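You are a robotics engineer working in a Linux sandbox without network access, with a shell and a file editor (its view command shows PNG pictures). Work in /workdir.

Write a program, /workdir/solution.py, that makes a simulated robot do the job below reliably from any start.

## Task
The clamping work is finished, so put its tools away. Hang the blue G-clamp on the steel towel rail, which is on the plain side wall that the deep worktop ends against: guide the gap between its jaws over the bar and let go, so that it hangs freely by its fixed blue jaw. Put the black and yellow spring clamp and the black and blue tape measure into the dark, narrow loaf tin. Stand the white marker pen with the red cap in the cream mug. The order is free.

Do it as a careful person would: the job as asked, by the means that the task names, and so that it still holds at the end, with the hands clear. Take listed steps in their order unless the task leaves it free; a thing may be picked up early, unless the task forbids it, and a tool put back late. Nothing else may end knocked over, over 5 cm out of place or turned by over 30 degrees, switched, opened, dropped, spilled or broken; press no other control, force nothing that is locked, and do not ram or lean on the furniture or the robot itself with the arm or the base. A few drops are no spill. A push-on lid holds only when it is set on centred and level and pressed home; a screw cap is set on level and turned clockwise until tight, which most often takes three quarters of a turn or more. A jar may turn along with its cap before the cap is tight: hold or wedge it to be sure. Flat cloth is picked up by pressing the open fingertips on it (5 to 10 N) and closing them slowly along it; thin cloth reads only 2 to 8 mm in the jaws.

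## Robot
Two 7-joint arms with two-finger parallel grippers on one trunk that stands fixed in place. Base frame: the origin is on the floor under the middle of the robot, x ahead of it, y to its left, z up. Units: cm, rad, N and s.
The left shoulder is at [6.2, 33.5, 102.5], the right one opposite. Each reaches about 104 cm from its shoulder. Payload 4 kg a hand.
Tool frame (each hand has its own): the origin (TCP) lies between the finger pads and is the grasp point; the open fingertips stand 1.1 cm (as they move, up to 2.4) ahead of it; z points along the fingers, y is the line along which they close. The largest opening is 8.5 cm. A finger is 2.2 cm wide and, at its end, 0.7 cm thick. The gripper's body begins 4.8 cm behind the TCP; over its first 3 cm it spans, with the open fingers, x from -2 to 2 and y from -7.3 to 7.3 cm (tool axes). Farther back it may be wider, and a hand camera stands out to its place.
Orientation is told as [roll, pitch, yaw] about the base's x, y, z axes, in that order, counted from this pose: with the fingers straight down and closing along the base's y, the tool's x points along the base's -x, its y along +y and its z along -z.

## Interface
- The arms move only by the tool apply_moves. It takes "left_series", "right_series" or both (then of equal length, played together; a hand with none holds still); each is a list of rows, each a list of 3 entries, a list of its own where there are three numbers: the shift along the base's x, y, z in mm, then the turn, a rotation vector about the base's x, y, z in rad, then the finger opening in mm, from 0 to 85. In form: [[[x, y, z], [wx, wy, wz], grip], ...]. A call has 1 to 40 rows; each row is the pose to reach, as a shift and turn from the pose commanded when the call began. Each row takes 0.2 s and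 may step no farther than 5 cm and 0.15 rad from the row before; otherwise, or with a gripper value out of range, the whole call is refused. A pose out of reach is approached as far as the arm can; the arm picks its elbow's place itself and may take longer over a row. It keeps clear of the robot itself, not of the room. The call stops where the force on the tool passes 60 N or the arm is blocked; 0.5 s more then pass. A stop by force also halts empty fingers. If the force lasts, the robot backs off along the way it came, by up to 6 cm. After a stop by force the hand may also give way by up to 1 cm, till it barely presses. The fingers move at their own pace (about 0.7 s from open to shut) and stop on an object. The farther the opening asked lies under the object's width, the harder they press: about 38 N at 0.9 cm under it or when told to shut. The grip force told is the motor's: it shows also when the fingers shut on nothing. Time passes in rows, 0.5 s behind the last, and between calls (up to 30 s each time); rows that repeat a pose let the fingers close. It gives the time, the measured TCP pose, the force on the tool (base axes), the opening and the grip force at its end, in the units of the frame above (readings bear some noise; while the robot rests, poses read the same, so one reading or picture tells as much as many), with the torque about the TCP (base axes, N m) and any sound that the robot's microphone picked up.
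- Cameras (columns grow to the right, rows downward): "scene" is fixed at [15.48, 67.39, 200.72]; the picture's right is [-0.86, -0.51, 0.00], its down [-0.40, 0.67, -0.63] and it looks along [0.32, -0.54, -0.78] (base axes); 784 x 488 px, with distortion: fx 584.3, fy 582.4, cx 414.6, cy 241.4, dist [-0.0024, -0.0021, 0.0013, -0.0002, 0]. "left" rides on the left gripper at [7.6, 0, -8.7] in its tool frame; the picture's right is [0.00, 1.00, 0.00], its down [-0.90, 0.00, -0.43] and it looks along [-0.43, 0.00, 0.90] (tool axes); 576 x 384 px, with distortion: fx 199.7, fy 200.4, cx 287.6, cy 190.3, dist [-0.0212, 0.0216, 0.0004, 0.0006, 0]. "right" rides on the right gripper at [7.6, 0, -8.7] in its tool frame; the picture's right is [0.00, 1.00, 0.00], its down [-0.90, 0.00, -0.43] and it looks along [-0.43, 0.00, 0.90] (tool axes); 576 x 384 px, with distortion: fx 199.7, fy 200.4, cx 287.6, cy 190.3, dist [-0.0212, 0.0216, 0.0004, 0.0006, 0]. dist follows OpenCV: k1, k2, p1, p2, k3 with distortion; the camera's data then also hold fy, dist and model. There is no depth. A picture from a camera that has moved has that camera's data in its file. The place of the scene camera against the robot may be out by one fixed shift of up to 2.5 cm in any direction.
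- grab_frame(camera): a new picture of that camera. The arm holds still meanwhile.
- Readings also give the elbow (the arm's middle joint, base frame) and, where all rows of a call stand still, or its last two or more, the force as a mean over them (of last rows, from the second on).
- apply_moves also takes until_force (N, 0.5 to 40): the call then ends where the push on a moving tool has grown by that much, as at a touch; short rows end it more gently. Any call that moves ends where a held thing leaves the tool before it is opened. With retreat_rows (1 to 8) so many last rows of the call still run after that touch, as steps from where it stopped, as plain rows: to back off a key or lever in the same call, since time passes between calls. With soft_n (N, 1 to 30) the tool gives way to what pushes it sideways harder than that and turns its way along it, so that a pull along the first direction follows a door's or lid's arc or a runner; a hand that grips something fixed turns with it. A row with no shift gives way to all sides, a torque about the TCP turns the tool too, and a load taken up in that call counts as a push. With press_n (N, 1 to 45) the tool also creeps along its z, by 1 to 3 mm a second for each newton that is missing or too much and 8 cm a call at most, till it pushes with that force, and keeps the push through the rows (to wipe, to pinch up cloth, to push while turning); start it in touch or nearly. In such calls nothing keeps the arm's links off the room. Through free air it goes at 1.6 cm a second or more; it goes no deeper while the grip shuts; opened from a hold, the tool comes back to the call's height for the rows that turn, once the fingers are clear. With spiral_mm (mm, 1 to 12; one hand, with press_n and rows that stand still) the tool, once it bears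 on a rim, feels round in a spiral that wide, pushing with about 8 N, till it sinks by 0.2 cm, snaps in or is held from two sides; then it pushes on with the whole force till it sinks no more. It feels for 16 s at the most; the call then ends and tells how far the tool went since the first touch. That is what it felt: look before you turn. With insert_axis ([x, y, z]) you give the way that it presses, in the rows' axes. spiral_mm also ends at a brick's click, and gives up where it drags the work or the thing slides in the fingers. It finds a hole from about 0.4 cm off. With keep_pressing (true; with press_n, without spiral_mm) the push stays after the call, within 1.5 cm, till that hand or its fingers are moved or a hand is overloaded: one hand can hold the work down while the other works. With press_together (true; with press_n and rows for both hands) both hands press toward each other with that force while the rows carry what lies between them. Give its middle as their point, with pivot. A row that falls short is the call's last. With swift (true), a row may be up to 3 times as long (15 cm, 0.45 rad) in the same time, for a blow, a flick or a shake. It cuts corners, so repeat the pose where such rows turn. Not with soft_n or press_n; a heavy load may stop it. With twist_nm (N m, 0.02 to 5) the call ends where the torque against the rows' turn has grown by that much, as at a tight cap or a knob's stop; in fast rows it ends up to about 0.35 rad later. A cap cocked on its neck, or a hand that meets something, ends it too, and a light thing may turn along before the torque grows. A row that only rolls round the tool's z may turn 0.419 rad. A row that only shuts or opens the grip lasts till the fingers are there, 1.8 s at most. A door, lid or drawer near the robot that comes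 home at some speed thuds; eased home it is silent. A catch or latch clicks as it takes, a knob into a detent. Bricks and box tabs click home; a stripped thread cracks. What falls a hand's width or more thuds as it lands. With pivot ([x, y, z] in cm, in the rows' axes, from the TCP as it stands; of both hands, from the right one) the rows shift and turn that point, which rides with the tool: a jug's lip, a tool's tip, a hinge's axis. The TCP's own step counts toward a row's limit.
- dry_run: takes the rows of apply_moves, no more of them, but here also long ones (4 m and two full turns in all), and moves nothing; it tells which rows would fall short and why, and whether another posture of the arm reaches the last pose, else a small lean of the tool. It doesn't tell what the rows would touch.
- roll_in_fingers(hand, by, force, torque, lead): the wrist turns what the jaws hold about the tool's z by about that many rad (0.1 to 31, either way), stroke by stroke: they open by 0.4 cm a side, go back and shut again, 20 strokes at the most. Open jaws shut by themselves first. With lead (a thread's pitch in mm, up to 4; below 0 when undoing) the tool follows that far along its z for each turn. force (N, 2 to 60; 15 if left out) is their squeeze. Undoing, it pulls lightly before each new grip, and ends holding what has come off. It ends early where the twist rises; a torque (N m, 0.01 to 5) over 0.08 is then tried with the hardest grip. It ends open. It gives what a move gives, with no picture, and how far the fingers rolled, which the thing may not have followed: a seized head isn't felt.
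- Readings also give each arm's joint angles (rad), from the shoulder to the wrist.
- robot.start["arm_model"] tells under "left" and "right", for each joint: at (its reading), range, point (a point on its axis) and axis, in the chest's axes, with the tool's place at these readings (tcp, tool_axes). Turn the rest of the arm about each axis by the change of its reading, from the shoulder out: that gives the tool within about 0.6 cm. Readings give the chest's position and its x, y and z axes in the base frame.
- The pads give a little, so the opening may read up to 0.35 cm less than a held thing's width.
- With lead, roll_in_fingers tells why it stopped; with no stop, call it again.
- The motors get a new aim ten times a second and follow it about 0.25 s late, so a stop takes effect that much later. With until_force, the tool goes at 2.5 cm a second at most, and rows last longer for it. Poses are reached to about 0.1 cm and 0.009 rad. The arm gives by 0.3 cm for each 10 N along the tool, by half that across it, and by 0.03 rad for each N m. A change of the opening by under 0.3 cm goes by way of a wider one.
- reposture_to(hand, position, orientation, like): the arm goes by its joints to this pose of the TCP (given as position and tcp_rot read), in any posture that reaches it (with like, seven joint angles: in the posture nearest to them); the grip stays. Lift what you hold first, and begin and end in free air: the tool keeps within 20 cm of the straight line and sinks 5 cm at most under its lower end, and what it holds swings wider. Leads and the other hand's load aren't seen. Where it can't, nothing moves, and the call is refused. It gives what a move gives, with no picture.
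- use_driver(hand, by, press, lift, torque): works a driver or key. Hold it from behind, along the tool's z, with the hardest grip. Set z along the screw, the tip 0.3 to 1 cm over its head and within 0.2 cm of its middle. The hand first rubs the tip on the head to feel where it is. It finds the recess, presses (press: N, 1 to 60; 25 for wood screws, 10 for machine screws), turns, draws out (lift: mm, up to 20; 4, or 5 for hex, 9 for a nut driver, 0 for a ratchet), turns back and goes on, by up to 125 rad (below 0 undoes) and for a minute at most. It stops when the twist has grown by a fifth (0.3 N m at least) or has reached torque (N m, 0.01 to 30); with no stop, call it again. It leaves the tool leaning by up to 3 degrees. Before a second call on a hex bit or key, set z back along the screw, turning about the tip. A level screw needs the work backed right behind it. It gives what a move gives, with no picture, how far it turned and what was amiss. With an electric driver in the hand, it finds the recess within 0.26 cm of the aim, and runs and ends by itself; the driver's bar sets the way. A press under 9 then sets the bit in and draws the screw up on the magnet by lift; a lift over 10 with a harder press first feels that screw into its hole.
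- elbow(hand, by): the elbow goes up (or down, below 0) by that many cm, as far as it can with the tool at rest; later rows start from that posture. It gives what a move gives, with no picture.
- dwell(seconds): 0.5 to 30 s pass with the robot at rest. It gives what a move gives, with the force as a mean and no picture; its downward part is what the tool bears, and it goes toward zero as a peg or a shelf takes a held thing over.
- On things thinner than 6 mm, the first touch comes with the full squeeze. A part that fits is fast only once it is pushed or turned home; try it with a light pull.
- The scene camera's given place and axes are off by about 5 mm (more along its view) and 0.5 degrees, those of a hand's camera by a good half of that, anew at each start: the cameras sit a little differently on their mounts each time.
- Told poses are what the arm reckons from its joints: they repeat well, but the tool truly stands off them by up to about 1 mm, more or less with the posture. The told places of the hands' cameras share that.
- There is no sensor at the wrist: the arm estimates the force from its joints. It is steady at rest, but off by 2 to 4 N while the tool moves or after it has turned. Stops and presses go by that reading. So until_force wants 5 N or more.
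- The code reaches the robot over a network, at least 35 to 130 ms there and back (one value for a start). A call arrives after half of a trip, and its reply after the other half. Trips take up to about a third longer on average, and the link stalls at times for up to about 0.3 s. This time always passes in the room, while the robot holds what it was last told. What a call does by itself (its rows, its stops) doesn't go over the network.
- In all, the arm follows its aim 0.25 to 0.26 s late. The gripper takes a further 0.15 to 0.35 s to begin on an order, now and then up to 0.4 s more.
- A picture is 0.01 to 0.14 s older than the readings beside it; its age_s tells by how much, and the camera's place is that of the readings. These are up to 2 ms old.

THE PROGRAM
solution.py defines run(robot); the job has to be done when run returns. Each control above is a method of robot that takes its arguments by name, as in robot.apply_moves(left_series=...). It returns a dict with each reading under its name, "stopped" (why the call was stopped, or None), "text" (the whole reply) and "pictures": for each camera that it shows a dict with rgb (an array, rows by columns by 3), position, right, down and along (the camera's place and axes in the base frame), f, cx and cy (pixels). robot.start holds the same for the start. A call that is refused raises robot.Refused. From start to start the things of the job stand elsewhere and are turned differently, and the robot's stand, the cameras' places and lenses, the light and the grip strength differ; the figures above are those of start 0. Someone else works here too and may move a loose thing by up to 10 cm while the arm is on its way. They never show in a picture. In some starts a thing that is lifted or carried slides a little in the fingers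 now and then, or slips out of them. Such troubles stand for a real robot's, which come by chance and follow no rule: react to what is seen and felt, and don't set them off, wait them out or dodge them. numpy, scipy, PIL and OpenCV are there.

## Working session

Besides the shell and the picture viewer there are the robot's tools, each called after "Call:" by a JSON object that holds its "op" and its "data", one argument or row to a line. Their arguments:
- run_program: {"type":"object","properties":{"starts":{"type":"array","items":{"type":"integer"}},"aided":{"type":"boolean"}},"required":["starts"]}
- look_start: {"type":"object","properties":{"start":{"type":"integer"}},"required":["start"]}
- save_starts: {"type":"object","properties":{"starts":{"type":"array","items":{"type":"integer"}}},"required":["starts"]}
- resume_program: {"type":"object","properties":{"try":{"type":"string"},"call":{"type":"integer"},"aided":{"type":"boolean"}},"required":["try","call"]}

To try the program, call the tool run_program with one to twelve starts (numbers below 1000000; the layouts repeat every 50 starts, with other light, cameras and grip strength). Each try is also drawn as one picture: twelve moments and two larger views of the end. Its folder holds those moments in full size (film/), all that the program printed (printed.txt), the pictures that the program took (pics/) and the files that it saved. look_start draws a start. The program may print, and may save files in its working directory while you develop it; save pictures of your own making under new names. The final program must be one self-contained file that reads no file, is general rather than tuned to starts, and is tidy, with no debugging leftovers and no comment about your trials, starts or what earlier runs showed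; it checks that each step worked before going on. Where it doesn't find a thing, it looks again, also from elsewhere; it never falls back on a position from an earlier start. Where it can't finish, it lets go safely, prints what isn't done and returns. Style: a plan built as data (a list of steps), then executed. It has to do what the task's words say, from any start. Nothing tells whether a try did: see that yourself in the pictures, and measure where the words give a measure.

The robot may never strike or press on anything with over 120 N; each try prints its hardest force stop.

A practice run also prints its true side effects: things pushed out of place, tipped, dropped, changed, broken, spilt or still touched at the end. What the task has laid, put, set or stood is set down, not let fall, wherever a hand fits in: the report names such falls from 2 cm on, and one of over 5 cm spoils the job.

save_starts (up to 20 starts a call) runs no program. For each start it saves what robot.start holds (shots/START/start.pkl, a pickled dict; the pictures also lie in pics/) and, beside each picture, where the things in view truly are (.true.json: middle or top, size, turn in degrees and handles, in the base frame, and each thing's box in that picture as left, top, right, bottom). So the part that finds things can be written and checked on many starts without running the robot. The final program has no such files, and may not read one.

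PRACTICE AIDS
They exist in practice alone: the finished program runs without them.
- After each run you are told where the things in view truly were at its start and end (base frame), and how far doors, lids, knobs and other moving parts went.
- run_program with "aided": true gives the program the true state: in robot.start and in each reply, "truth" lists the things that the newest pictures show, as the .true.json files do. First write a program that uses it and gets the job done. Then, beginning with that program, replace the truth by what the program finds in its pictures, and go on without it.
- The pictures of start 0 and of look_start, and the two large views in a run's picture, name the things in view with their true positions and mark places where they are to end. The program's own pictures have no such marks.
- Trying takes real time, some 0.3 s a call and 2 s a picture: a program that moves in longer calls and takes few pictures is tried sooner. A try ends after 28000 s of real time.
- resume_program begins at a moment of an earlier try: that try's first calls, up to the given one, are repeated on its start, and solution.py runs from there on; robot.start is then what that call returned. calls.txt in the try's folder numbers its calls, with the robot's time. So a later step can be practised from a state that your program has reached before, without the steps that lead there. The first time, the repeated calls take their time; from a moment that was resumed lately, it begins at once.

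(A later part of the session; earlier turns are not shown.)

```bash
cd /workdir && cat src/h_planner.py | tail -n +271
```

```text
    def _direct_costs(self, hand, name, goals, grasps, each=True):
        """What it costs to bring the thing home in each grasp, or in the most promising ones."""
        groups = np.tile(np.arange(len(grasps.costs)), len(goals.costs))
        options = self._place_options(hand, name, goals, grasps)
        totals = self._rate(hand, options, self.scene.solids(name), groups * each)[0]
        return totals.reshape(-1, len(grasps.costs)).min(axis=0, initial=np.inf)

    def _passing_costs(self, name, grasps, onward):
        """What it costs to pass the thing from each grasp to each site grasp of the other hand, and go on."""
        gaps = hand_gaps(grasps, self.site_grasps[name])
        costs = HANDOVER_COST + 0.3 * grasps.frailty(SHAPES[name])[:, None] + 0.5 * np.maximum(3 - gaps, 0) + onward
        return np.where(gaps > 0.8, costs, np.inf)

    def _onward_costs(self, hand, name, home):
        """What it costs a hand to bring the thing home from each site grasp: by itself, and with one more handover."""
        if (name, home) not in self.onward:
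            grasps, goals = self.site_grasps[name], self.scene.goals(name, home)
            direct = {each: self._direct_costs(each, name, goals, grasps) for each in HANDS}
            self.onward[name, home] = {each: (
                direct[each], grasps.costs + self._passing_costs(name, grasps, direct[other(each)]).min(axis=1)) for each in HANDS}
        return self.onward[name, home][hand]

    def pick(self, name, home, hands=HANDS):
        """The best stroke to pick a thing up for its way home, and the load that it gives."""
        goals, solids, rated, found = self.scene.goals(name, home), self.scene.solids(name), [], []
        self.onward.clear()
        for hand in hands:
            options, holds = self._pick_options(hand, name)
            holds.costs, postures = self._rate(hand, options, solids, np.arange(len(holds.costs)))
            rated.append((hand, options, holds, postures, np.argsort(holds.costs)[:min(120, np.isfinite(holds.costs).sum())]))
        for passing in (False, True):
            for hand, options, holds, postures, good in [each for each in rated if len(each[-1])]:
                totals = np.full(len(holds.costs), np.inf)
                if passing:
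                    onward = np.minimum(*self._onward_costs(other(hand), name, home))
                    totals[good] = holds.costs[good] + self._passing_costs(name, holds[good], onward).min(axis=1)
                else:
                    totals[good] = self._direct_costs(hand, name, goals, holds[good], each=False)
                stroke = next(self._strokes(hand, options, totals, postures), None)
                if stroke:
                    found.append((stroke, holds.load(name, stroke.index)))
            if any(stroke.cost < 2 * HANDOVER_COST for stroke, _ in found):
                break
        if not found:
            raise Setback(f"no grasp of the {name} leads to the {home}")
        return min(found, key=lambda each: each[0].cost)

    def still_clear(self, stroke, name):
        """Whether a stroke still keeps the hand off everything but the named thing."""
        way = np.concatenate([between(a, b, 1.0, 0.1) for a, b in zip(stroke.keys, stroke.keys[1:])])
        balls = np.vstack([finger_balls(stroke.opening), HAND_BODY])
        return clearance(way, balls, self.scene.solids(name) + self.scene.fittings()).min() > 0

    def _present_grasp(self, hand):
        load = self.rig.loads[hand]
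        return Grasps(*(np.array([each]) for each in (inverse(load.pose), self.rig.opening(hand), load.bite, 0.0)))

    def place(self, hand, home, begun=None):
        """The best stroke that brings what the hand holds home, if there is one; a begun one is given up only for good reason."""
        name = self.rig.loads[hand].name
        options = self._place_options(hand, name, self.scene.goals(name, home), self._present_grasp(hand))
        if begun:
            options.costs[begun.index] -= 0.7
        return self._best(hand, options, self.scene.solids(name), self._present_room(hand))

    def handover(self, giver, home, limit, last):
        """Strokes of giver and taker, and the taker's load, if that costs under the limit.

        Unless this is the last handover, it may be a step toward another.
        """
        name, taker = self.rig.loads[giver].name, other(giver)
        grasps, goals, found = self.site_grasps[name], self.scene.goals(name, home), []
        direct, indirect = self._onward_costs(taker, name, home)
        indirect = indirect + (np.inf if last else 0)
        costs = self._passing_costs(name, self._present_grasp(giver), np.minimum(direct, indirect))[0]
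        for index in np.argsort(costs)[:min(14, (costs < limit).sum())]:
            options = self._place_options(taker, name, goals, grasps[[index]])
            placing = next(self._strokes(taker, options, *self._rate(taker, options, self.scene.solids(name))), None)
            if placing or np.isfinite(indirect[index]):
                strokes = self._meeting(giver, grasps[[index]], placing if direct[index] < indirect[index] else None)
                if strokes:
                    found.append((costs[index] + strokes[0].cost, *strokes, grasps.load(name, index)))
            if len(found) == 6:
                break
        return min(found, key=lambda each: each[0])[1:] if found else None

    def _meeting_poses(self, present, final, count=12000):
        """Random poses for a thing between the arms: any way up, as it is held now, or as it is to end."""
        spread = self.random.uniform(0, 1, (count, 1)) * self.random.normal(size=(2, count, 3))
        poses = spin(1.5 * spread[0]) @ present
        poses[::2] = turn(Z, self.random.uniform(0, 2 * np.pi, count // 2)) @ spin(0.6 * spread[0, ::2]) @ final
        poses[:, :3, 3] = self.random.uniform([36, -30, 108], [82, 30, 130], (count, 3))
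        poses[1::6, :3, 3] = present[:3, 3] + 12 * spread[1, 1::6]
        return poses

    def _meeting(self, giver, taking, placing):
        """Strokes in which the giver offers its load and the taker grasps it, well placed for the stroke that follows."""
        name, taker, present = self.rig.loads[giver].name, other(giver), self.rig.held(giver)
        grasps = {giver: self._present_grasp(giver), taker: taking}
        origins = {giver: self.rig.joints(giver), taker: placing.posture if placing else None}
        poses = self._meeting_poses(present, placing.keys[3] @ inverse(taking.tools[0]) if placing else present)
        room, keys, postures = self.scene.room() + [self.scene.no_fly()], {}, {}
        distance, angle = apart(present, poses)
        totals = grasps[giver].frailty(SHAPES[name]) * (0.02 * distance + 0.5 * angle + self.scene.exposure(poses, caution=10))
        totals += 1.5 * self.scene.exposure(poses)
        for hand, backs in ((giver, [[0], [-8]]), (taker, [[-8], [0]])):
            arm, keys[hand] = self.rig.arms[hand], poses[:, None] @ grasps[hand].tools @ shift(backs * Z)
            wrists = arm.wrists(keys[hand])
            totals += 2 * self._risk(name, grasps[hand], poses) + 0.05 * np.maximum(15 - wrists[:, 0, 1] * np.sign(arm.shoulder[1]), 0)
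            totals[(arm.slack(wrists).min(axis=1) < 4) | (wrists[:, 0, 2] < WORKTOP + 16)] = np.inf
        totals[clearance(poses, SHAPES[name].balls, room) < 4] = np.inf
        chosen = np.argsort(totals)[:400]
        for hand, origin in origins.items():
            costs, postures[hand] = self._postures(hand, keys[hand][chosen], room, origin)
            if origin is not None:
                tools = self.rig.arms[hand].chain(np.linspace(origin, postures[hand], 9))[2]
                costs += 0.4 * self._hazard(name, grasps[hand], tools).mean(axis=0)
            totals[chosen] += costs
        for i in np.argsort(totals[chosen])[:min(30, np.isfinite(totals[chosen]).sum())]:
            strokes = []
            for hand, grasp in grasps.items():
                solids = room + [Cluster(self.rig.arms[other(hand)].balls(postures[other(hand)][i]) + [0, 0, 0, 4])]
                series = keys[hand][chosen[i]]
                posture = self._traced(hand, series, postures[hand][i], solids)
                if posture is not None and clearance(series, hand_balls(grasp.openings[0]), solids).min() > 2:
                    strokes.append(Stroke(hand, series, posture, grasp.widths[0], totals[chosen[i]]))
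            if len(strokes) == 2:
                return strokes
        return None

    def sweep(self, stroke):
        """Balls around all that an arm passes through in a stroke."""
        arm, q, balls = self.rig.arms[stroke.hand], stroke.posture, []
        for key in stroke.keys:
            q = arm.follow(q, key, rounds=8)[0]
            balls += [arm.balls(q), carry_balls(key, hand_balls(stroke.opening))]
        return np.vstack(balls)

    def viewpoint(self, hand, points, distance, direction, leeway=np.pi, beside=None, count=5000):
        """A pose from which the hand's camera sees the points, from about the given distance and direction.

        leeway is the largest angle off that direction; beside is a stroke that the other arm is about to make.
        """
        arm, middle, burden = self.rig.arms[hand], points.mean(axis=0), self.rig.burden(hand)
        wanted = unit(unit(direction) + self.random.normal(size=(count, 3)) * self.random.uniform(0, 0.7, (count, 1)))
        reach = self.random.uniform(0.9, 1.3, count) + self.random.exponential(0.15, count)
        cameras = facing(middle + wanted * distance * reach[:, None], -wanted, self.random.normal(size=(count, 3)))
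        cameras = cameras @ spin(self.random.uniform([-0.55, -0.4, 0], [0.05, 0.4, 0], (count, 3)))
        tools = cameras @ inverse(CAMERA_IN_TOOL)
        rival = self.sweep(beside) if beside else self.rig.cluster(other(hand)).balls
        rays = unit(carry(inverse(cameras), points))
        seen = (abs(rays[..., 0]) < 1.25 * rays[..., 2]) & (abs(rays[..., 1]) < 0.85 * rays[..., 2])
        seen &= ~hidden(CAMERA_IN_TOOL[None, :3, 3], carry(inverse(tools), points), burden)
        seen &= ~hidden(cameras[:, :3, 3], points[None], rival[::2])
        askew = np.arccos(np.clip(wanted @ unit(direction), -1, 1))
        costs = 4 * (1 - seen.mean(axis=1)) + 1.5 * askew + 1.5 * reach + 0.3 * self._present_hazard(hand, tools)
        solids, room = self.scene.solids() + [self.scene.no_fly()], self._present_room(hand) + [Cluster(rival + [0, 0, 0, 7])]
        costs[(seen.mean(axis=1) < 0.5) | (askew > leeway) | (arm.slack(arm.wrists(tools)) < 3)] = np.inf
        fair = np.flatnonzero(np.isfinite(costs))
        costs[fair[clearance(tools[fair], burden, room + solids) < 3]] = np.inf
        options = Options(costs, np.full(count, self.rig.opening(hand)), lambda batch: tools[batch, None])
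        return self._best(hand, options, solids, room)

    def _hazard(self, name, grasp, tools):
        """How far each tool pose puts a held thing at risk; that counts most where it would fall badly."""
        shape, poses = SHAPES[name], tools @ inverse(grasp.tools[0])
        overtaxed = np.maximum(grasp.strain(shape, poses) - 1, 0)
        return 2 * overtaxed + self.scene.exposure(poses) * (10 * (overtaxed + grasp.pull(shape, poses)) + 0.6 * grasp.frailty(shape))

    def _present_hazard(self, hand, tools):
        load = self.rig.loads.get(hand)
        return self._hazard(load.name, self._present_grasp(hand), tools) if load else np.zeros(tools.shape[:-2])

    def route(self, hand, goal, rounds=4):
        """Postures from the present one to the goal, between which the joints can go straight, if there are any."""
        arm, start, burden = self.rig.arms[hand], self.rig.joints(hand), self.rig.burden(hand)
        solids = self.scene.room() + self.scene.solids() + [self.rig.cluster(other(hand))]

        def room(q):
            places, _, poses = arm.chain(q)
            return np.min([gap(arm.links(places), arm.RADII, solids) - 1, arm.own_gap(places, poses, burden),
                           clearance(poses, burden, solids + [self.scene.no_fly(), self._mount(hand)])], axis=0)

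        def hazard(q):
            return self._present_hazard(hand, arm.chain(q)[2])

        ends = np.array([start, goal])
        tight = room(ends)[:, None] - 0.3

        def effort(a, b):
            """The length of a straight piece, weighted by its hazard; zero if it is blocked."""
            way = np.linspace(a, b, 3 + int(abs(b - a).sum() / 0.08))
            passable = (room(way) > np.minimum((tight + 8 * cdist(ends, way, "chebyshev")).min(axis=0), 3.0)).all()
            return passable * (np.linalg.norm(b - a) * (1 + hazard(way).mean()) + 0.3)

        if 0 < effort(start, goal) < np.linalg.norm(goal - start) + 0.5:
            return ends
        path = None
        for _ in range(rounds):
            known, fresh = (each[(arm.margin(each) > 0.15) & (room(each) > 3.2)]
                            for each in (self.waypoints[hand], self._postures_near(hand, ends if path is None else path)))
            nodes = np.vstack([ends, known, fresh[np.argsort(hazard(fresh) // 3, kind="stable")[:150]]])
            hazards = sum(hazard(nodes + share * (nodes[:, None] - nodes)) for share in (0.1, 0.3, 0.5)) / 8
            path = cheapest_path(nodes, cdist(nodes, nodes) * (1 + hazards + hazards.T) + 0.3, effort)
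            if path is not None:
                older = self.waypoints[hand][cdist(self.waypoints[hand], path).min(axis=1) > 0]
                self.waypoints[hand] = np.vstack([path[1:-1], older[:25]])
                if hazard(np.linspace(path[:-1], path[1:], 12)).max() < 3:
                    break
        return path

    def _postures_near(self, hand, way, count=900):
        """Random postures about a way: drawn toward the open air, to just above its start or to just above and short of its end.

        Half of them hold a load the same way up as at the end.
        """
        arm, legs = self.rig.arms[hand], self.random.integers(len(way) - 1, size=count)
        samples = way[legs] + (way[legs + 1] - way[legs]) * self.random.uniform(-0.4, 1.4, (count, 1)).clip(0, 1)
        samples += self.random.normal(size=samples.shape) * self.random.uniform(0, 0.9, (count, 1)) ** 2
        poses = arm.chain(samples)[2]
        open_air = self.random.normal(arm.shoulder * [1, 0.6, 1] + [35, 0, 35], 14, (count, 3))
        poses[:, :3, 3] += self.random.uniform(-0.3, 1, (count, 1)).clip(0) * (open_air - poses[:, :3, 3])
        first, last = arm.chain(way[[0, -1]])[2]
        if hand in self.rig.loads:
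            up = poses[::2, :3, :3] @ last[2, :3]
            poses[::2] = about(poses[::2, :3, 3], unit(np.cross(up, Z)) * np.arccos(up[:, 2:].clip(-1, 1))) @ poses[::2]
        poses[::5, :3, 3] = self.random.normal(first[:3, 3] + 9 * Z, 4, (count // 5, 3))
        poses[1::10] = shift(self.random.normal(8 * Z, 4, (count // 10, 3))) @ last @ shift(self.random.uniform(-20, 6, (count // 10, 1)).clip(max=0) * Z)
        samples[1::10] = way[-1]
        return arm.follow(samples, poses)[0]
```

```bash
cd /workdir && cat src/j_job.py
```

```text
# ------------------------------------------------------------------ the job

TOUCH = 9.0
ATTEMPTS = 5
RAIL_LOOKS = [(48, (0, 0.8, 0.6)), (34, (0.3, 1, 0.1)), (32, (-0.3, 0.5, 1)), (36, (-0.3, 1, 0.4)), (36, (0.3, 0.7, 0.8))]
HOME_LOOKS = {RAIL: [(0.8, 1, 0.3), (-0.8, 1, 0.3)], TIN: [(0, 0, 1), (0.3, 0.2, 1)], MUG: [(0.4, 0, 1), (-0.4, 0, 1)]}
# How far beyond its reckoned place of rest a load is lowered, and how far before it a touch is taken for that place.
LANDINGS = {RAIL: (1.5, 1.3), TIN: (0.7, 1.5), MUG: (1.2, 2.5), SPARE_PLACE: (2.0, 5.0)}
SQUARE = np.array([(x, y, 0) for x in (-1, 0, 1) for y in (-1, 0, 1)], float)


class Job:
    """Carries out the steps of the plan."""

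    def __init__(self, robot):
        self.rig, self.scene = Rig(robot), Scene()
        self.planner, self.eyes = Planner(self.rig, self.scene), Eyes(self.rig, self.scene)
        self.ways_out = {hand: [] for hand in HANDS}
        self.rough, self.landings = {}, []

    def carry_out(self, step):
        """Tries a step until it works, and tells whether it did."""
        for _ in range(ATTEMPTS):
            try:
                for hand in HANDS:
                    self.withdraw(hand)
                step.action(self, *step.subjects)
                return True
            except Exception as setback:
                print(f"{step.title}: {setback}")
                if isinstance(setback, Dropped):
                    self.scene.last_seen[setback.name] = setback.pose
                if isinstance(setback, DeadEnd):
                    break
        return False

    # Moving

    def is_near(self, stroke):
        distance, angle = apart(self.rig.tool(stroke.hand), stroke.keys[0])
        return distance < 4 and angle < 0.25 and abs(self.rig.joints(stroke.hand) - stroke.posture).max() < 0.4

    def go(self, stroke):
        """Brings a hand to the beginning of a stroke."""
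        if self.is_near(stroke):
            if max(np.array(apart(self.rig.tool(stroke.hand), stroke.keys[0])) * [1, 15]) > 0.3:
                self.rig.slide(stroke.hand, stroke.keys[:1])
            return
        route = self.planner.route(stroke.hand, stroke.posture)
        if route is None:
            raise Blocked(f"no free way was found for the {stroke.hand} arm")
        self.rig.swing(stroke.hand, route, stroke.keys[0])

    def park(self, hand):
        """Parks an arm, and first the other one if that is in its way."""
        try:
            self.go(self.planner.parked[hand])
        except Blocked:
            self.go(self.planner.parked[other(hand)])
            self.go(self.planner.parked[hand])

    def open_free_hands(self):
        for hand in HANDS:
            if hand not in self.rig.loads:
                self.rig.set_grip(hand, WIDE_OPEN)

    def feel(self, hand, pose, leeway=0.5, step=1.0, touch=TOUCH):
        """Moves in where it may touch, noting the way out; a touch is welcome only within leeway of the pose."""
        self.ways_out[hand].insert(0, self.rig.tool(hand))
        touched = self.rig.slide(hand, [pose], step, touch)
        short = apart(self.rig.tool(hand), pose)[0]
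        if touched and short > leeway:
            raise Setback(f"the {hand} hand met something {short:.1f} cm before its aim")
        return touched

    def withdraw(self, hand):
        """Takes a hand's way out; if that is cut short, its end is kept for one more try."""
        way = self.ways_out[hand]
        if way:
            self.ways_out[hand] = way[1:][-1:]
            self.rig.slide(hand, way, step=1.5)
            self.ways_out[hand] = []

    def view(self, points, distance, direction, leeway=np.pi, **options):
        """Takes a picture of the points with the hand that is best placed for it, an empty one if possible."""
        self.open_free_hands()
        strokes = [self.planner.viewpoint(hand, points, distance, direction, leeway) for hand in HANDS]
        burdens = {hand: 0.8 + 0.4 * SHAPES[load.name].weight for hand, load in self.rig.loads.items()}
        stroke = min(filter(None, strokes), key=lambda stroke: stroke.cost + burdens.get(stroke.hand, 0), default=None)
        if stroke:
            self.go(stroke)
            return self.rig.look(stroke.hand, **options)

    # Finding things

    def survey(self):
        """Gets a rough idea of the room from the scene camera, with the arms in two places."""
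        for _ in range(2):
            picture = self.rig.look("scene")
            self.eyes.scan(picture, WITHIN_REACH)
            if self.scene.rail is None:
                self.eyes.add_rail_view(picture, afresh=True)
            self.stand_clear()
        self.rough = dict(self.scene.poses)

    def look_round(self):
        """Seeks the rail with the hands' cameras, from the middle of the room outward."""
        for heading in np.radians([-60, -110, -20, 60, 110, 20]):
            outward = turn(Z, heading)
            points = carry(shift(30, 0, 110) @ outward @ shift(55 * X), 15 * SQUARE)
            picture = self.view(points, 55, 0.8 * Z - outward[:3, 0], masking_loads=True)
            if picture and self.eyes.add_rail_view(picture, afresh=True):
                return
        raise Setback("the rail was not seen in any direction")

    def locate_rail(self):
        """Fixes the rail from three near views."""
        if not self.eyes.rail_views:
            self.look_round()
        good = 0
        for distance, direction in RAIL_LOOKS:
            picture = self.view(self.scene.landmarks(RAIL), distance, self.scene.rail[:3, :3] @ direction, masking_loads=True)
            if picture and self.eyes.add_rail_view(picture, afresh=good < 2):
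                good += 1
            if good == 3:
                self.scene.doubted.discard(RAIL)
                return
        self.eyes.rail_views = []
        raise Setback("the hands' cameras did not bear out the place of the rail")

    def locate(self, name):
        """Fixes a resting thing from above, searching for it if it is not where it was thought to be."""
        if name == RAIL:
            return self.locate_rail()
        for looks, place in enumerate(self.search_places(name)):
            if name in self.scene.poses:
                picture = self.view(self.scene.landmarks(name), 32, Z, leeway=0.6)
            else:
                picture = self.view(np.r_[place, WORKTOP] + 12 * SQUARE, 42, Z)
            if picture is None:
                continue
            if name in self.scene.poses and self.eyes.spot(name, picture).match < SURE:
                self.scene.forget(name)
            self.eyes.scan(picture, place + 28 * SQUARE[:, :2])
            if name in self.eyes.refresh(picture, whole=max(0.85 - 0.08 * looks, 0.55)):
                return
        raise DeadEnd(f"the {name} was not found")

    def search_places(self, name):
        """Where to look for a thing: where it is thought to be, else ever farther from where it was last seen."""
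        known = [self.scene.last_seen[name]] if name in self.scene.last_seen else list(self.scene.poses.values())
        origin = np.mean([pose[:2, 3] for pose in known] or [(60, 0)], axis=0)
        places = sorted([origin, *WITHIN_REACH], key=lambda place: (not self.scene.on_worktop(place), np.linalg.norm(place - origin)))
        if name not in self.scene.poses:
            self.eyes.scan(self.rig.look("scene"), WITHIN_REACH)
        for _ in range(8):
            yield self.scene.poses[name][:2, 3] if name in self.scene.poses else places.pop(0)

    def check_place(self, name, pictures, tolerance):
        """Makes sure that a thing still rests where it did, with the scene camera if the pictures do not show it."""
        stays = self.eyes.confirm(name, pictures, tolerance)
        if stays is None:
            stays = self.eyes.confirm(name, [self.rig.look("scene")], 2.2)
        if stays is False:
            self.scene.doubted.add(name)
            raise Setback(f"the {name} is no longer where it was")

    def locate_things(self):
        """Fixes every thing with a hand's camera, and learns from that how far the scene camera is out."""
        self.scene.doubted |= set(SEEK_ORDER)
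        for name in sorted(SEEK_ORDER, key=lambda name: (name not in self.scene.poses, name != TIN)):
            if name in self.scene.doubted:
                self.locate(name)
            errors = [self.scene.poses[each][:3, 3] - pose[:3, 3] for each, pose in self.rough.items()
                      if each in self.scene.poses and each not in self.scene.doubted]
            if len(errors) > 2:
                self.rig.scene_shift = np.median(errors, axis=0) * [1, 1, 0]

    # Taking hold

    def hover(self, name, home):
        """Brings a hand over a thing and looks, until the planned grasp fits what it sees."""
        for _ in range(4):
            stroke, load = self.planner.pick(name, home)
            planned = self.scene.poses[name]
            self.park(other(stroke.hand))
            self.go(stroke)
            picture = self.rig.look(stroke.hand)
            self.eyes.refresh(picture, reach=35)
            sighting = self.eyes.spot(name, picture)
            if sighting.match < SURE or sighting.visible < 0.5:
                self.locate(name)
                continue
            self.scene.move(name, sighting.pose)
            stroke.keys = sighting.pose @ inverse(planned) @ stroke.keys
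            if displacement(SHAPES[name], planned, sighting.pose) < 2 and self.planner.still_clear(stroke, name):
                return stroke, load
        raise Setback(f"the {name} was never where the hand had aimed")

    def pinch(self, stroke, name):
        """Shuts the fingers, and opens them again if they do not stop at the thing's width."""
        self.rig.set_grip(stroke.hand, 0.0)
        width = self.rig.opening(stroke.hand)
        if not -0.75 < width - stroke.width < 0.6:
            self.rig.set_grip(stroke.hand, stroke.opening)
            raise Setback(f"the fingers shut to {width:.1f} cm where the {name} should be {stroke.width:.1f} cm wide")
        return width

    def fetch(self, name, home):
        """Picks a thing up from the worktop."""
        self.scene.doubted.add(name)
        self.open_free_hands()
        stroke, load = self.hover(name, home)
        hand, (_, near, grasp, *rising, high) = stroke.hand, stroke.keys
        self.rig.set_grip(hand, stroke.opening)
        self.feel(hand, near)
        self.check_place(name, [self.rig.look(hand)], 1.0)
        self.planner.tried_holds[name].append((load.pose, stroke.width))
        self.feel(hand, grasp, leeway=0.7, step=0.4)
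        width = self.pinch(stroke, name)
        self.scene.spare_places[name] = self.scene.poses.pop(name)
        self.rig.loads[hand] = load
        self.ways_out[hand] = [high]
        self.rig.slide(hand, rising, step=1.0)
        if abs(self.rig.opening(hand) - width) > 0.45:
            self.rig.slide(hand, rising[::-1] + [grasp], 1.0, TOUCH)
            del self.rig.loads[hand]
            self.rig.set_grip(hand, stroke.opening)
            raise Setback(f"the {name} turned in the fingers and was laid down again")
        self.withdraw(hand)

    def hand_over(self, giving, taking, load):
        """Passes a thing to the other hand, for a grasp that suits its home."""
        giver, taker = giving.hand, taking.hand
        name, planned = load.name, taking.keys[1] @ load.pose
        self.open_free_hands()
        self.go(giving)
        self.go(taking)
        self.eyes.fit_load(giver, [self.rig.look(hand) for hand in HANDS])
        if displacement(SHAPES[name], planned, self.rig.held(giver)) > 3:
            raise Setback(f"the {name} has shifted in the fingers")
        before, grasp = self.rig.held(giver) @ inverse(planned) @ taking.keys
        self.rig.set_grip(taker, taking.opening)
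        self.feel(taker, before)
        self.feel(taker, grasp, leeway=0.8)
        self.pinch(taking, name)
        self.rig.loads = {taker: load}
        self.ways_out = {taker: [], giver: [giving.keys[1]]}
        self.rig.set_grip(giver, giving.opening)
        self.withdraw(giver)

    # Putting down

    def plan_delivery(self, home):
        """The stroke that takes the load home, after passing it between the hands where that is better."""
        for passes_left in (2, 1, 0):
            hand, = self.rig.loads
            self.park(other(hand))
            self.eyes.fit_load(hand, [self.rig.look(hand)])
            stroke = self.planner.place(hand, home)
            limit = stroke.cost if stroke else np.inf
            passing = self.planner.handover(hand, home, limit, last=passes_left == 1) if passes_left and limit > HANDOVER_COST + 1.5 else None
            if not passing:
                break
            self.hand_over(*passing)
        if not stroke:
            raise DeadEnd(f"the {hand} hand has no way to the {home} in this grasp")
        return stroke

    def post_watcher(self, stroke, home):
        """Has the free hand look across the plane in which the load can slip, at the load and its home."""
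        watcher, load = other(stroke.hand), self.rig.loads[stroke.hand]
        points = np.vstack([carry(self.rig.held(stroke.hand), SHAPES[load.name].middles[::2]), self.scene.landmarks(home)])
        across = stroke.keys[0][:3, 1] * [1, 1, 0]
        across *= np.sign(across @ (self.rig.arms[watcher].shoulder - points.mean(axis=0)))
        self.open_free_hands()
        post = self.planner.viewpoint(watcher, points, 36, across + 0.9 * Z, beside=stroke)
        if post:
            self.go(post)

    def line_up(self, stroke, home):
        """Brings the load before its home and corrects its aim by what the cameras show there."""
        hand = stroke.hand
        self.go(stroke)
        if home in SHAPES:
            self.post_watcher(stroke, home)
        for _ in range(4):
            pictures = [self.rig.look(each) for each in HANDS]
            self.eyes.fit_load(hand, pictures)
            if home in SHAPES:
                self.check_place(home, pictures, 1.2)
            stroke = self.planner.place(hand, home, stroke)
            if not stroke:
                raise Setback(f"the {hand} hand has no way to the {home} any more")
            arrived = self.is_near(stroke)
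            self.go(stroke)
            if arrived:
                return stroke
        raise Setback("the load kept shifting in the fingers")

    def let_go(self, stroke, home):
        """Lowers the load until it is borne, opens the fingers and draws the hand back."""
        hand, (_, entry, low, rest, back, away) = stroke.hand, stroke.keys
        name, (beyond, early) = self.rig.loads[hand].name, LANDINGS[home]
        early += 0.6 * self.landings.count(name) * (home != RAIL)
        self.landings.append(name)
        self.scene.doubted.add(home)
        self.feel(hand, entry)
        self.feel(hand, low)
        borne = self.feel(hand, shift(-beyond * Z) @ rest, leeway=beyond + early, step=0.2, touch=6.0)
        if home == RAIL and not borne:
            raise Setback("the rail did not take the clamp's weight")
        if home in SHAPES:
            self.check_place(home, [self.rig.look(each) for each in HANDS], 2.0)
        self.scene.doubted.discard(home)
        self.scene.poses[name] = self.scene.last_seen[name] = self.rig.held(hand)
        self.scene.homes[name] = home
        del self.rig.loads[hand]
        self.ways_out[hand] = [self.rig.tool(hand) @ inverse(rest) @ back, away]
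        self.rig.set_grip(hand, stroke.opening)
        self.withdraw(hand)

    def deliver(self, home):
        self.let_go(self.line_up(self.plan_delivery(home), home), home)

    def is_home(self, name, home):
        """Looks whether a thing that was last seen near its home is there, from a second side if need be."""
        frame = self.scene.rail if home == RAIL else self.scene.poses[home]
        if name in self.scene.last_seen and cdist([self.scene.last_seen[name][:2, 3]], self.scene.landmarks(home)[:, :2]).min() < 11:
            for direction in HOME_LOOKS[home]:
                points = self.scene.landmarks(name if home == RAIL and name in self.scene.poses else home)
                picture = self.view(points, 30, frame[:3, :3] @ direction)
                if self.eyes.at_home(name, home, picture or self.rig.look("scene")):
                    return True
        self.scene.forget(name)
        return False

    # The steps of the plan

    def put_away(self, name, home):
        if home in self.scene.doubted or (home in SHAPES and home not in self.scene.poses):
            self.locate(home)
        if not self.rig.loads:
            if (name in self.scene.homes or name not in self.scene.poses) and self.is_home(name, home):
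                return
            if name in self.scene.doubted or name not in self.scene.poses:
                self.locate(name)
            self.fetch(name, home)
        self.deliver(home)
        if not self.is_home(name, home):
            raise Setback(f"the pictures do not show the {name} at the {home}")

    def empty_hands(self):
        """Sets down what is still held, where it was taken from."""
        for name in [load.name for load in self.rig.loads.values()]:
            self.deliver(SPARE_PLACE)
            self.scene.forget(name)

    def stand_clear(self):
        for hand in HANDS:
            self.park(hand)


@dataclass
class Step:
    title: str
    action: callable
    subjects: tuple = ()


PLAN = [
    Step("survey the room", Job.survey),
    Step("locate the towel rail", Job.locate_rail),
    Step("locate the things on the worktop", Job.locate_things),
    Step("hang the G-clamp on the towel rail", Job.put_away, (G_CLAMP, RAIL)),
    Step("put the spring clamp into the loaf tin", Job.put_away, (SPRING_CLAMP, TIN)),
    Step("put the tape measure into the loaf tin", Job.put_away, (TAPE, TIN)),
    Step("stand the marker pen in the mug", Job.put_away, (MARKER, MUG)),
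    Step("take the hands clear", Job.stand_clear),
]
LET_GO_SAFELY = Step("set down what is held", Job.empty_hands)


def run(robot):
    job, waiting = Job(robot), PLAN
    for _ in range(3):
        failed = []
        for step in waiting:
            if not job.carry_out(step):
                failed.append(step)
                if not job.carry_out(LET_GO_SAFELY):
                    print("Not done:", "; ".join(each.title for each in [LET_GO_SAFELY] + waiting[waiting.index(step):]))
                    return
        if not failed:
            print("All the tools are put away.")
            return
        waiting = [step for step in PLAN if step in failed or step is PLAN[-1]]
    print("Not done:", "; ".join(step.title for step in failed))
```

```bash
cd /workdir && cat src/i_eyes.py src/d_vision.py
```

```text
# ------------------------------------------------------------ keeping watch

SEEK_ORDER = [G_CLAMP, MUG, SPRING_CLAMP, TAPE, TIN, MARKER]
WITHIN_REACH = np.array([(x, y) for x in (15, 45, 75, 105) for y in range(-105, 106, 30)
                         if 15 < np.hypot(x - 6, abs(y) - 33) < 100], float)
SURE = 0.45
NEAREST_LOOK = {TIN: 23.0}


class Eyes:
    """Brings the scene and the loads up to date from pictures."""

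    def __init__(self, rig, scene):
        self.rig, self.scene = rig, scene
        self.rail_views = []

    def others(self, name):
        held = [(SHAPES[load.name], self.rig.held(hand)) for hand, load in self.rig.loads.items() if load.name != name]
        return self.scene.others(name) + held

    def expected(self, name, picture):
        """How well a picture bears out the pose in which a thing is thought to rest."""
        pose = self.scene.poses[name]
        return close_patch(picture, SHAPES[name], pose, self.others(name)).judge(pose)

    def spot(self, name, picture, reach=13):
        """The best match for a resting thing at or near the place where it is thought to be."""
        shape, pose, others = SHAPES[name], self.scene.poses[name], self.others(name)
        there = settle(shape, picture, pose, others)
        near = seek(shape, picture, [pose[:2, 3]], reach, others)
        return near if near.pose is not None and near.rank > there.rank + 0.05 else there

    def scan(self, picture, places):
        """Seeks the things that are missing around the places, and fits them again among their neighbours."""
        held = [load.name for load in self.rig.loads.values()]
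        missing = [name for name in SEEK_ORDER if name not in self.scene.poses and name not in held]
        for name in missing * 2:
            if name in self.scene.poses:
                sighting = settle(SHAPES[name], picture, self.scene.poses[name], self.others(name))
            else:
                sighting = seek(SHAPES[name], picture, places, 16, self.others(name))
            if sighting.merit > SURE and self.scene.on_worktop(sighting.pose[:2, 3]):
                self.scene.move(name, sighting.pose)

    def refresh(self, picture, reach=50, whole=0.85):
        """Fixes the loose things that a hand's camera sees whole and from above, and tells their names.

        whole is the share of a thing that has to show. A poorer view counts only where it shows that a thing has been moved.
        """
        fixed = []
        for name in [name for name in SEEK_ORDER if name in self.scene.poses and name not in self.scene.homes]:
            pose = self.scene.poses[name]
            line = picture.eye - carry(pose, SHAPES[name].centre[None])[0]
            if NEAREST_LOOK.get(name, 0) < np.linalg.norm(line) < reach:
                sighting = self.spot(name, picture)
                if sighting.visible > whole and sighting.merit > SURE and unit(line)[2] > 0.74:
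                    self.scene.move(name, sighting.pose)
                    self.scene.doubted.discard(name)
                    fixed.append(name)
                elif (sighting.merit > SURE and displacement(SHAPES[name], pose, sighting.pose) > 3
                      and sighting.rank > self.expected(name, picture).rank + 0.25):
                    self.scene.move(name, sighting.pose)
                    self.scene.doubted.add(name)
        return fixed

    def confirm(self, name, pictures, tolerance):
        """Whether a resting thing is where it is thought to be; None if no picture shows that place well."""
        pose = self.scene.poses[name]
        views = [(self.expected(name, picture), picture) for picture in pictures
                 if np.linalg.norm(picture.eye - pose[:3, 3]) > NEAREST_LOOK.get(name, 0)]
        expected, picture = max(views, key=lambda view: view[0].visible, default=(Sighting(), None))
        if expected.visible < 0.55:
            return None
        sighting = self.spot(name, picture)
        offset = (sighting.pose - pose)[:3, 3]
        across = np.linalg.norm(np.cross(offset, unit(picture.eye - pose[:3, 3])))
        stays = max(across, np.linalg.norm(offset) / 2.5) < tolerance or sighting.rank < expected.rank + 0.1
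        return bool(stays and sighting.match > 0.3)

    def fit_load(self, hand, pictures):
        """Finds how a held thing sits in the fingers. It can slide and turn between the pads; a heavy one can also twist them."""
        load, tool = self.rig.loads[hand], self.rig.tool(hand)
        shape, believed = SHAPES[load.name], self.rig.held(hand)
        pads = tool @ shift(0, 0, fingertip(self.rig.opening(hand)) - 0.8)
        turns, freedoms = turn(Y, np.radians([0, -15, 15, -35, 35, -60, 60, -90, 90])), [0, 2, 4]
        if shape.weight > 3:
            turns, freedoms = np.concatenate([turns, turn(X, np.radians([-20, 20, -45, 45, -80, 80]))]), [0, 2, 4, 3, 5]
        seeds = pads @ turns @ inverse(pads) @ believed
        patches = [close_patch(picture, shape, seeds[:3], self.others(load.name)) for picture in pictures]

        def score(pose):
            slip, angle = apart(inverse(pads) @ pose @ inverse(believed) @ pads, np.eye(4))
            return sum(patch.fit(pose) for patch in patches) - shape.radius * (0.08 * slip ** 2 + 0.5 * angle ** 2)

        pose = max((polish(score, seed, pads, freedoms[:4]) for seed in seeds), key=score)
        pose = polish(score, pose, pads, freedoms, step=0.4)
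        if score(pose) > score(believed) + 0.1 * shape.radius:
            load.pose = inverse(tool) @ pose

    def add_rail_view(self, picture, afresh):
        """Fits the rail to this and the earlier views, and tells whether this one bears it out."""
        views = self.rail_views + [RailView(picture)]
        results = [fit_rail(views, self.scene.rail)] if self.scene.rail is not None else []
        if afresh:
            joints = [self.rig.arms[hand].chain(self.rig.joints(hand))[0] for hand in HANDS]
            results.append(find_rail(views, np.vstack(joints + [pose[:3, 3] for pose in self.scene.poses.values()])))
        pose, supports = max(results, key=lambda result: sum(result[1]))
        if supports[-1] > SURE:
            near = [view for view in views if np.linalg.norm(view.picture.eye - pose[:3, 3]) < 75]
            self.rail_views = near[-4:] if len(near) > 1 else views
            self.scene.set_rail(pose)
        return supports[-1] > SURE

    def at_home(self, name, home, picture):
        """Whether a picture shows the thing at home; if so, its pose there is noted."""
        self.refresh(picture)
        shape, others = SHAPES[name], self.others(name)
        if home == TIN:
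            sighting = seek(shape, picture, [self.scene.poses[TIN][:2, 3]], 10, others, WORKTOP + TIN_FLOOR)
            inside = sighting.pose is not None and SHAPES[TIN].parts[0].box.at(self.scene.poses[TIN]).distance(sighting.pose[:3, 3]) < 0
        else:
            seeds = self.scene.settled_poses(name, home)
            patch = close_patch(picture, shape, seeds, others)
            seed = max(seeds, key=patch.fit)
            patch = close_patch(picture, shape, seed, others)
            sighting = patch.judge(polish(lambda pose: patch.fit(pose) - 0.2 * displacement(shape, seed, pose) ** 2,
                                          seed, seed, list(range(6)), step=0.4))
            inside = displacement(shape, seed, sighting.pose) < 4
        if not (inside and sighting.merit > 0.25):
            return False
        self.scene.poses[name], self.scene.homes[name] = sighting.pose, home
        return True


# ------------------------------------------------------------------- vision

COLOUR_WEIGHTS = {"blue": 1.0, "yellow": 1.0, "red": 1.0, "red-dot": 1.0, "cream": 1.0,
                  "dark": 0.6, "hollow": 0.6, "shaded": 0.5, "steel": 0.4, "white": 0.3}


class Picture:
    """A camera picture as hue and lightness, with the distance at which the robot blocks each pixel."""

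    def __init__(self, data, robot_balls):
        self.eye = np.array(data["position"], float)
        self.axes = np.array([data["right"], data["down"], data["along"]], float).T
        self.focal = np.array([data["f"], data.get("fy", data["f"])])
        self.centre = np.array([data["cx"], data["cy"]])
        self.lens = data.get("dist", np.zeros(5))
        logs = np.log(cv2.GaussianBlur(np.asarray(data["rgb"], np.float32), (0, 0), 0.7) + 6)
        self.light = logs.mean(axis=2)
        hue = logs[..., :2] - logs[..., 1:]
        hue -= np.median(hue[self.light > np.median(self.light)], axis=0)
        self.cover = self._cover(robot_balls)
        self.layers = np.dstack([hue, self.light, self.cover])

    def _cover(self, balls):
        rows, columns = self.light.shape
        rays = self.rays(np.dstack(np.meshgrid(np.arange(1.5, columns, 4), np.arange(1.5, rows, 4))))
        cover = np.full(rays.shape[:2], 999, np.float32)
        for centre, radius in zip(balls[:, :3] - self.eye, balls[:, 3]):
            distance = np.linalg.norm(centre)
            if distance > radius + 2:
                hit = rays @ centre > np.sqrt(distance ** 2 - radius ** 2)
                cover[hit] = np.minimum(cover[hit], distance - radius)
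        return cv2.resize(cover, (columns, rows), interpolation=cv2.INTER_NEAREST)

    def rays(self, pixels):
        plane = (pixels - self.centre) / self.focal
        return unit(plane @ self.axes[:, :2].T + self.axes[:, 2])

    def pixels(self, points):
        local = ((points - self.eye) @ self.axes).astype(np.float32)
        depth = np.maximum(local[..., 2], 1e-3)
        x, y = np.clip(local[..., 0] / depth, -3, 3), np.clip(local[..., 1] / depth, -3, 3)
        k1, k2, p1, p2, k3 = map(float, self.lens)
        r = np.minimum(x * x + y * y, 3.5)
        scale = 1 + r * (k1 + r * (k2 + r * k3))
        u = (x * scale + 2 * p1 * x * y + p2 * (r + 2 * x * x)) * float(self.focal[0]) + float(self.centre[0])
        v = (y * scale + 2 * p2 * x * y + p1 * (r + 2 * y * y)) * float(self.focal[1]) + float(self.centre[1])
        return np.where(local[..., 2] > 1, u, np.float32(-9)), v

    def sample(self, layers, points):
        """The layers' values where a grid of points appears; zero outside the picture."""
        return cv2.remap(layers, *self.pixels(points), cv2.INTER_LINEAR)


def colour_maps(reddish, yellowish, light, glint, sparkle):
    """How surely each pixel shows each colour, from 0 to 1.

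    light is relative to the wider surroundings and glint to the nearest ones; sparkle is fine contrast.
    """
    blue = ramp(-yellowish - 0.5 * reddish, 0.10, 0.30)
    yellow = ramp(yellowish - np.maximum(reddish - 0.2, 0), 0.20, 0.50)
    red = ramp(reddish - 0.7 * np.maximum(yellowish, 0), 0.15, 0.50)
    cream = ramp(yellowish, 0.03, 0.11) * ramp(reddish - 0.4 * yellowish, 0.14, 0.06)
    plain = 1 - np.maximum(np.maximum(blue, yellow), red)
    dark = plain * ramp(light, -0.35, -0.85)
    return {"blue": blue, "yellow": yellow, "red": red, "red-dot": red, "cream": cream,
            "shaded": cream * ramp(light, -0.15, -0.5), "dark": dark, "hollow": dark,
            "white": plain * ramp(glint, 0.0, 0.08), "steel": plain * ramp(sparkle, 0.015, 0.06)}


@dataclass
class Sighting:
    """match: how well the visible share of the thing has its colours; outline: how well its edges fit."""
    pose: np.ndarray = None
    match: float = 0.0
    visible: float = 0.0
    outline: float = 0.0

    @property
    def merit(self):
        return self.match * self.visible + min(self.match, 0.15) * (1 - self.visible)

    @property
    def rank(self):
        return self.merit + self.outline


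class Patch:
    """The part of a picture that falls on a square plane, made ready to compare with one shape."""

    def __init__(self, picture, shape, plane, half, scale, others):
        self.shape, self.plane, self.scale, self.middle = shape, plane, scale, int(half * scale)
        self.to_plane = inverse(plane)
        self.eye = carry(self.to_plane, picture.eye[None])[0]
        self.offsets = np.arange(-self.middle, self.middle + 1) / scale
        points = plane[:3, 3] + self.offsets[None, :, None] * plane[:3, 0] + self.offsets[:, None, None] * plane[:3, 1]
        reddish, yellowish, light, cover = np.moveaxis(picture.sample(picture.layers, points), -1, 0)
        free = cover > np.linalg.norm(points - picture.eye, axis=-1) + 3
        light = np.where(free, light - np.percentile(light[free], 75), 0) if free.any() else 0 * light
        maps = colour_maps(reddish, yellowish, light, light - self._blur(light, 1.2),
                           self._blur(abs(light - self._blur(light, 0.4)), 0.25))
        shown = np.dstack([maps[colour] for colour in shape.colours]).astype(np.float32)
        telling = np.array([COLOUR_WEIGHTS[colour] == 1 for colour in shape.colours])
        self.known = free[..., None] | (telling & (shown > 0.5))
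        for neighbour, pose in others:
            outline = cv2.dilate(self.draw(pose, neighbour).max(axis=2), np.ones((3, 3))) > 0
            nearer = np.linalg.norm(pose[:3, 3] - picture.eye) < np.linalg.norm(plane[:3, 3] - picture.eye) + 4
            if nearer and not (neighbour.walls and neighbour.parts[0].box.at(pose).distance(plane[:3, 3]) < 0):
                self.known[outline] &= telling & (shown[outline] > 0.5)
            self.known[outline] &= [colour.replace("hollow", "dark") not in neighbour.colours for colour in shape.colours]
        self.shown = np.where(self.known, shown, 0).astype(np.float32)
        self.weights = np.array([COLOUR_WEIGHTS[colour] for colour in shape.colours], np.float32)
        by_light = [colour in ("dark", "hollow") for colour in shape.colours]
        relief = (np.where(by_light, -3 * light[..., None], self.shown) * self.known).astype(np.float32)
        relief -= self._blur(relief, 0.6) / np.maximum(self._blur(self.known.astype(np.float32), 0.6), 1e-3)
        self.gain = (self.known * self.weights * (self.shown - 0.5 + relief)).astype(np.float32)

    def _blur(self, layers, width):
        return cv2.GaussianBlur(layers, (0, 0), width * self.scale).reshape(layers.shape)

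    def draw(self, pose, shape=None):
        """One layer for each of the shape's colours, set where the camera would see it."""
        shape, local = shape or self.shape, self.to_plane @ pose
        rays = carry(local, shape.corners) - self.eye
        reach = abs(self.eye[2]) / np.maximum(-np.sign(self.eye[2]) * rays[:, 2], 0.5)
        spots = (((self.eye[:2] + rays[:, :2] * reach[:, None]) * self.scale + self.middle) * 16).astype(np.int32)
        canvas = np.zeros((len(self.offsets), len(self.offsets), len(shape.colours)), np.float32)
        for i in np.argsort(-np.linalg.norm(carry(local, shape.middles) - self.eye, axis=1)):
            hull = cv2.convexHull(spots[shape.spans[i]:shape.spans[i + 1]])
            cv2.fillConvexPoly(canvas, hull, shape.paints[i], shift=4)
        return canvas

    def fit(self, pose):
        """Area by which the picture bears a pose out."""
        return float(np.vdot(self.draw(pose), self.gain)) / self.scale ** 2

    def _ring(self, canvas):
        layer = canvas[..., self.shape.colours.index(self.shape.key)]
        inner, outer = (cv2.dilate(layer, cv2.getStructuringElement(cv2.MORPH_ELLIPSE, (size, size)))
                        for size in (2 * int(width * self.scale) + 1 for width in (0.8, 2.8)))
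        return outer - inner

    def judge(self, pose):
        """The sighting of the thing at a pose."""
        canvas, key = self.draw(pose), self.shape.colours.index(self.shape.key)
        visible = (canvas * self.known).sum(axis=(0, 1))
        matched = (canvas * self.shown).sum(axis=(0, 1)) / (visible + 0.1 * self.scale ** 2)
        ring = self._ring(canvas) * self.known[..., key]
        spill = (ring * self.shown[..., key]).sum() / (ring.sum() + 1)
        match = min(matched[key], np.average(matched, weights=self.weights * (visible > 0) + 1e-6)) - spill
        areas = canvas.sum(axis=(0, 1)) + 1
        return Sighting(pose, match, np.average(visible / areas, weights=self.weights),
                        np.vdot(canvas, self.gain) / (areas @ self.weights))

    def sweep(self, pose):
        """A rough match for the pose shifted to each pixel of the plane."""
        canvas, key = self.draw(pose), self.shape.colours.index(self.shape.key)
        ring = self._ring(canvas)
        areas = canvas.sum(axis=(0, 1))
        weights = self.weights * (areas > 3 * self.scale ** 2)
        stencil = canvas / (areas + 1) * weights / (weights.sum() + 0.01)
        stencil[..., key] -= ring / (ring.sum() + 1)
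        rows, columns = np.nonzero(stencil.any(axis=2))
        top, left = rows.min(initial=self.middle), columns.min(initial=self.middle)
        stencil = stencil[top:rows.max(initial=self.middle) + 1, left:columns.max(initial=self.middle) + 1]
        shown = np.where(self.known, self.shown, np.float32(0.25))
        return sum(cv2.filter2D(shown[..., i], -1, stencil[..., i], anchor=(int(self.middle - left), int(self.middle - top)))
                   for i in range(len(self.weights)))


def polish(score, pose, frame, freedoms, step=0.7, lever=6.0):
    """Climbs to the best pose nearby; freedoms index the frame's three shifts and three turns."""
    def moved(amounts):
        motion = np.zeros(6)
        motion[freedoms] = amounts
        change = shift(motion[:3])
        change[:3, :3] = cv2.Rodrigues(motion[3:] / lever)[0]
        return frame @ change @ inverse(frame) @ pose

    best = np.zeros(len(freedoms))
    for size in (step, -step / 2):
        simplex = best + size * np.eye(len(best) + 1, len(best), -1)
        best = minimize(lambda amounts: -score(moved(amounts)), best, method="Nelder-Mead",
                        options={"initial_simplex": simplex, "xatol": 0.06, "fatol": np.inf}).x
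    return moved(best)


def close_patch(picture, shape, poses, others):
    """A patch that faces the camera and takes in the thing at a pose, or at each of several."""
    places = carry(poses, shape.centre[None]).reshape(-1, 3)
    middle = places.mean(axis=0)
    half = shape.radius + 4 + np.linalg.norm(places - middle, axis=1).max()
    return Patch(picture, shape, facing(middle, middle - picture.eye, picture.axes[:, 0]), half, min(5.0, 100 / half), others)


def settle(shape, picture, pose, others):
    """Fits a thing that rests on a level surface near a given pose."""
    patch = close_patch(picture, shape, pose, others)
    return patch.judge(polish(patch.fit, pose, shift(pose[:3, 3]), [0, 1, 5]))


def guesses(shape, picture, place, reach, others, level):
    """Rough matches (score, pose) for a thing that rests within reach of a place."""
    plane = shift(place[0], place[1], level + carry(shape.rests[0], shape.centre[None])[0, 2])
    patch = Patch(picture, shape, plane, reach + shape.radius + 3, min(2.5, 22 / shape.radius), others)
    if patch.shown[..., shape.colours.index(shape.key)].max() < 0.5:
        return
    yaws = np.radians(np.arange(0, 180 if shape.symmetric else 360, 12))
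    poses = np.array([flat(place[0], place[1], yaw, level) @ rest for rest in shape.rests for yaw in yaws])
    scores = np.array([patch.sweep(pose) for pose in poses])
    xs, ys = np.meshgrid(patch.offsets, patch.offsets)
    scores[:, np.maximum(abs(xs), abs(ys)) > reach] = -9
    for _ in range(5):
        index, row, column = np.unravel_index(scores.argmax(), scores.shape)
        x, y = xs[row, column], ys[row, column]
        yield scores[index, row, column], shift(x, y, 0) @ poses[index]
        alike = apart(poses, poses[index])[1] < 0.7
        scores[alike[:, None, None] & (np.hypot(xs - x, ys - y) < shape.radius / 2)] = -9


def seek(shape, picture, places, reach, others, level=WORKTOP):
    """The best match for a thing that rests near one of the places, if anything there has its colour."""
    rough = sorted((guess for place in places for guess in guesses(shape, picture, place, reach, others, level)),
                   key=lambda guess: -guess[0])
    sightings = [settle(shape, picture, pose, others) for score, pose in rough[:8] if score > rough[0][0] - 0.25]
    return max(sightings, key=lambda sighting: sighting.rank, default=Sighting())
```

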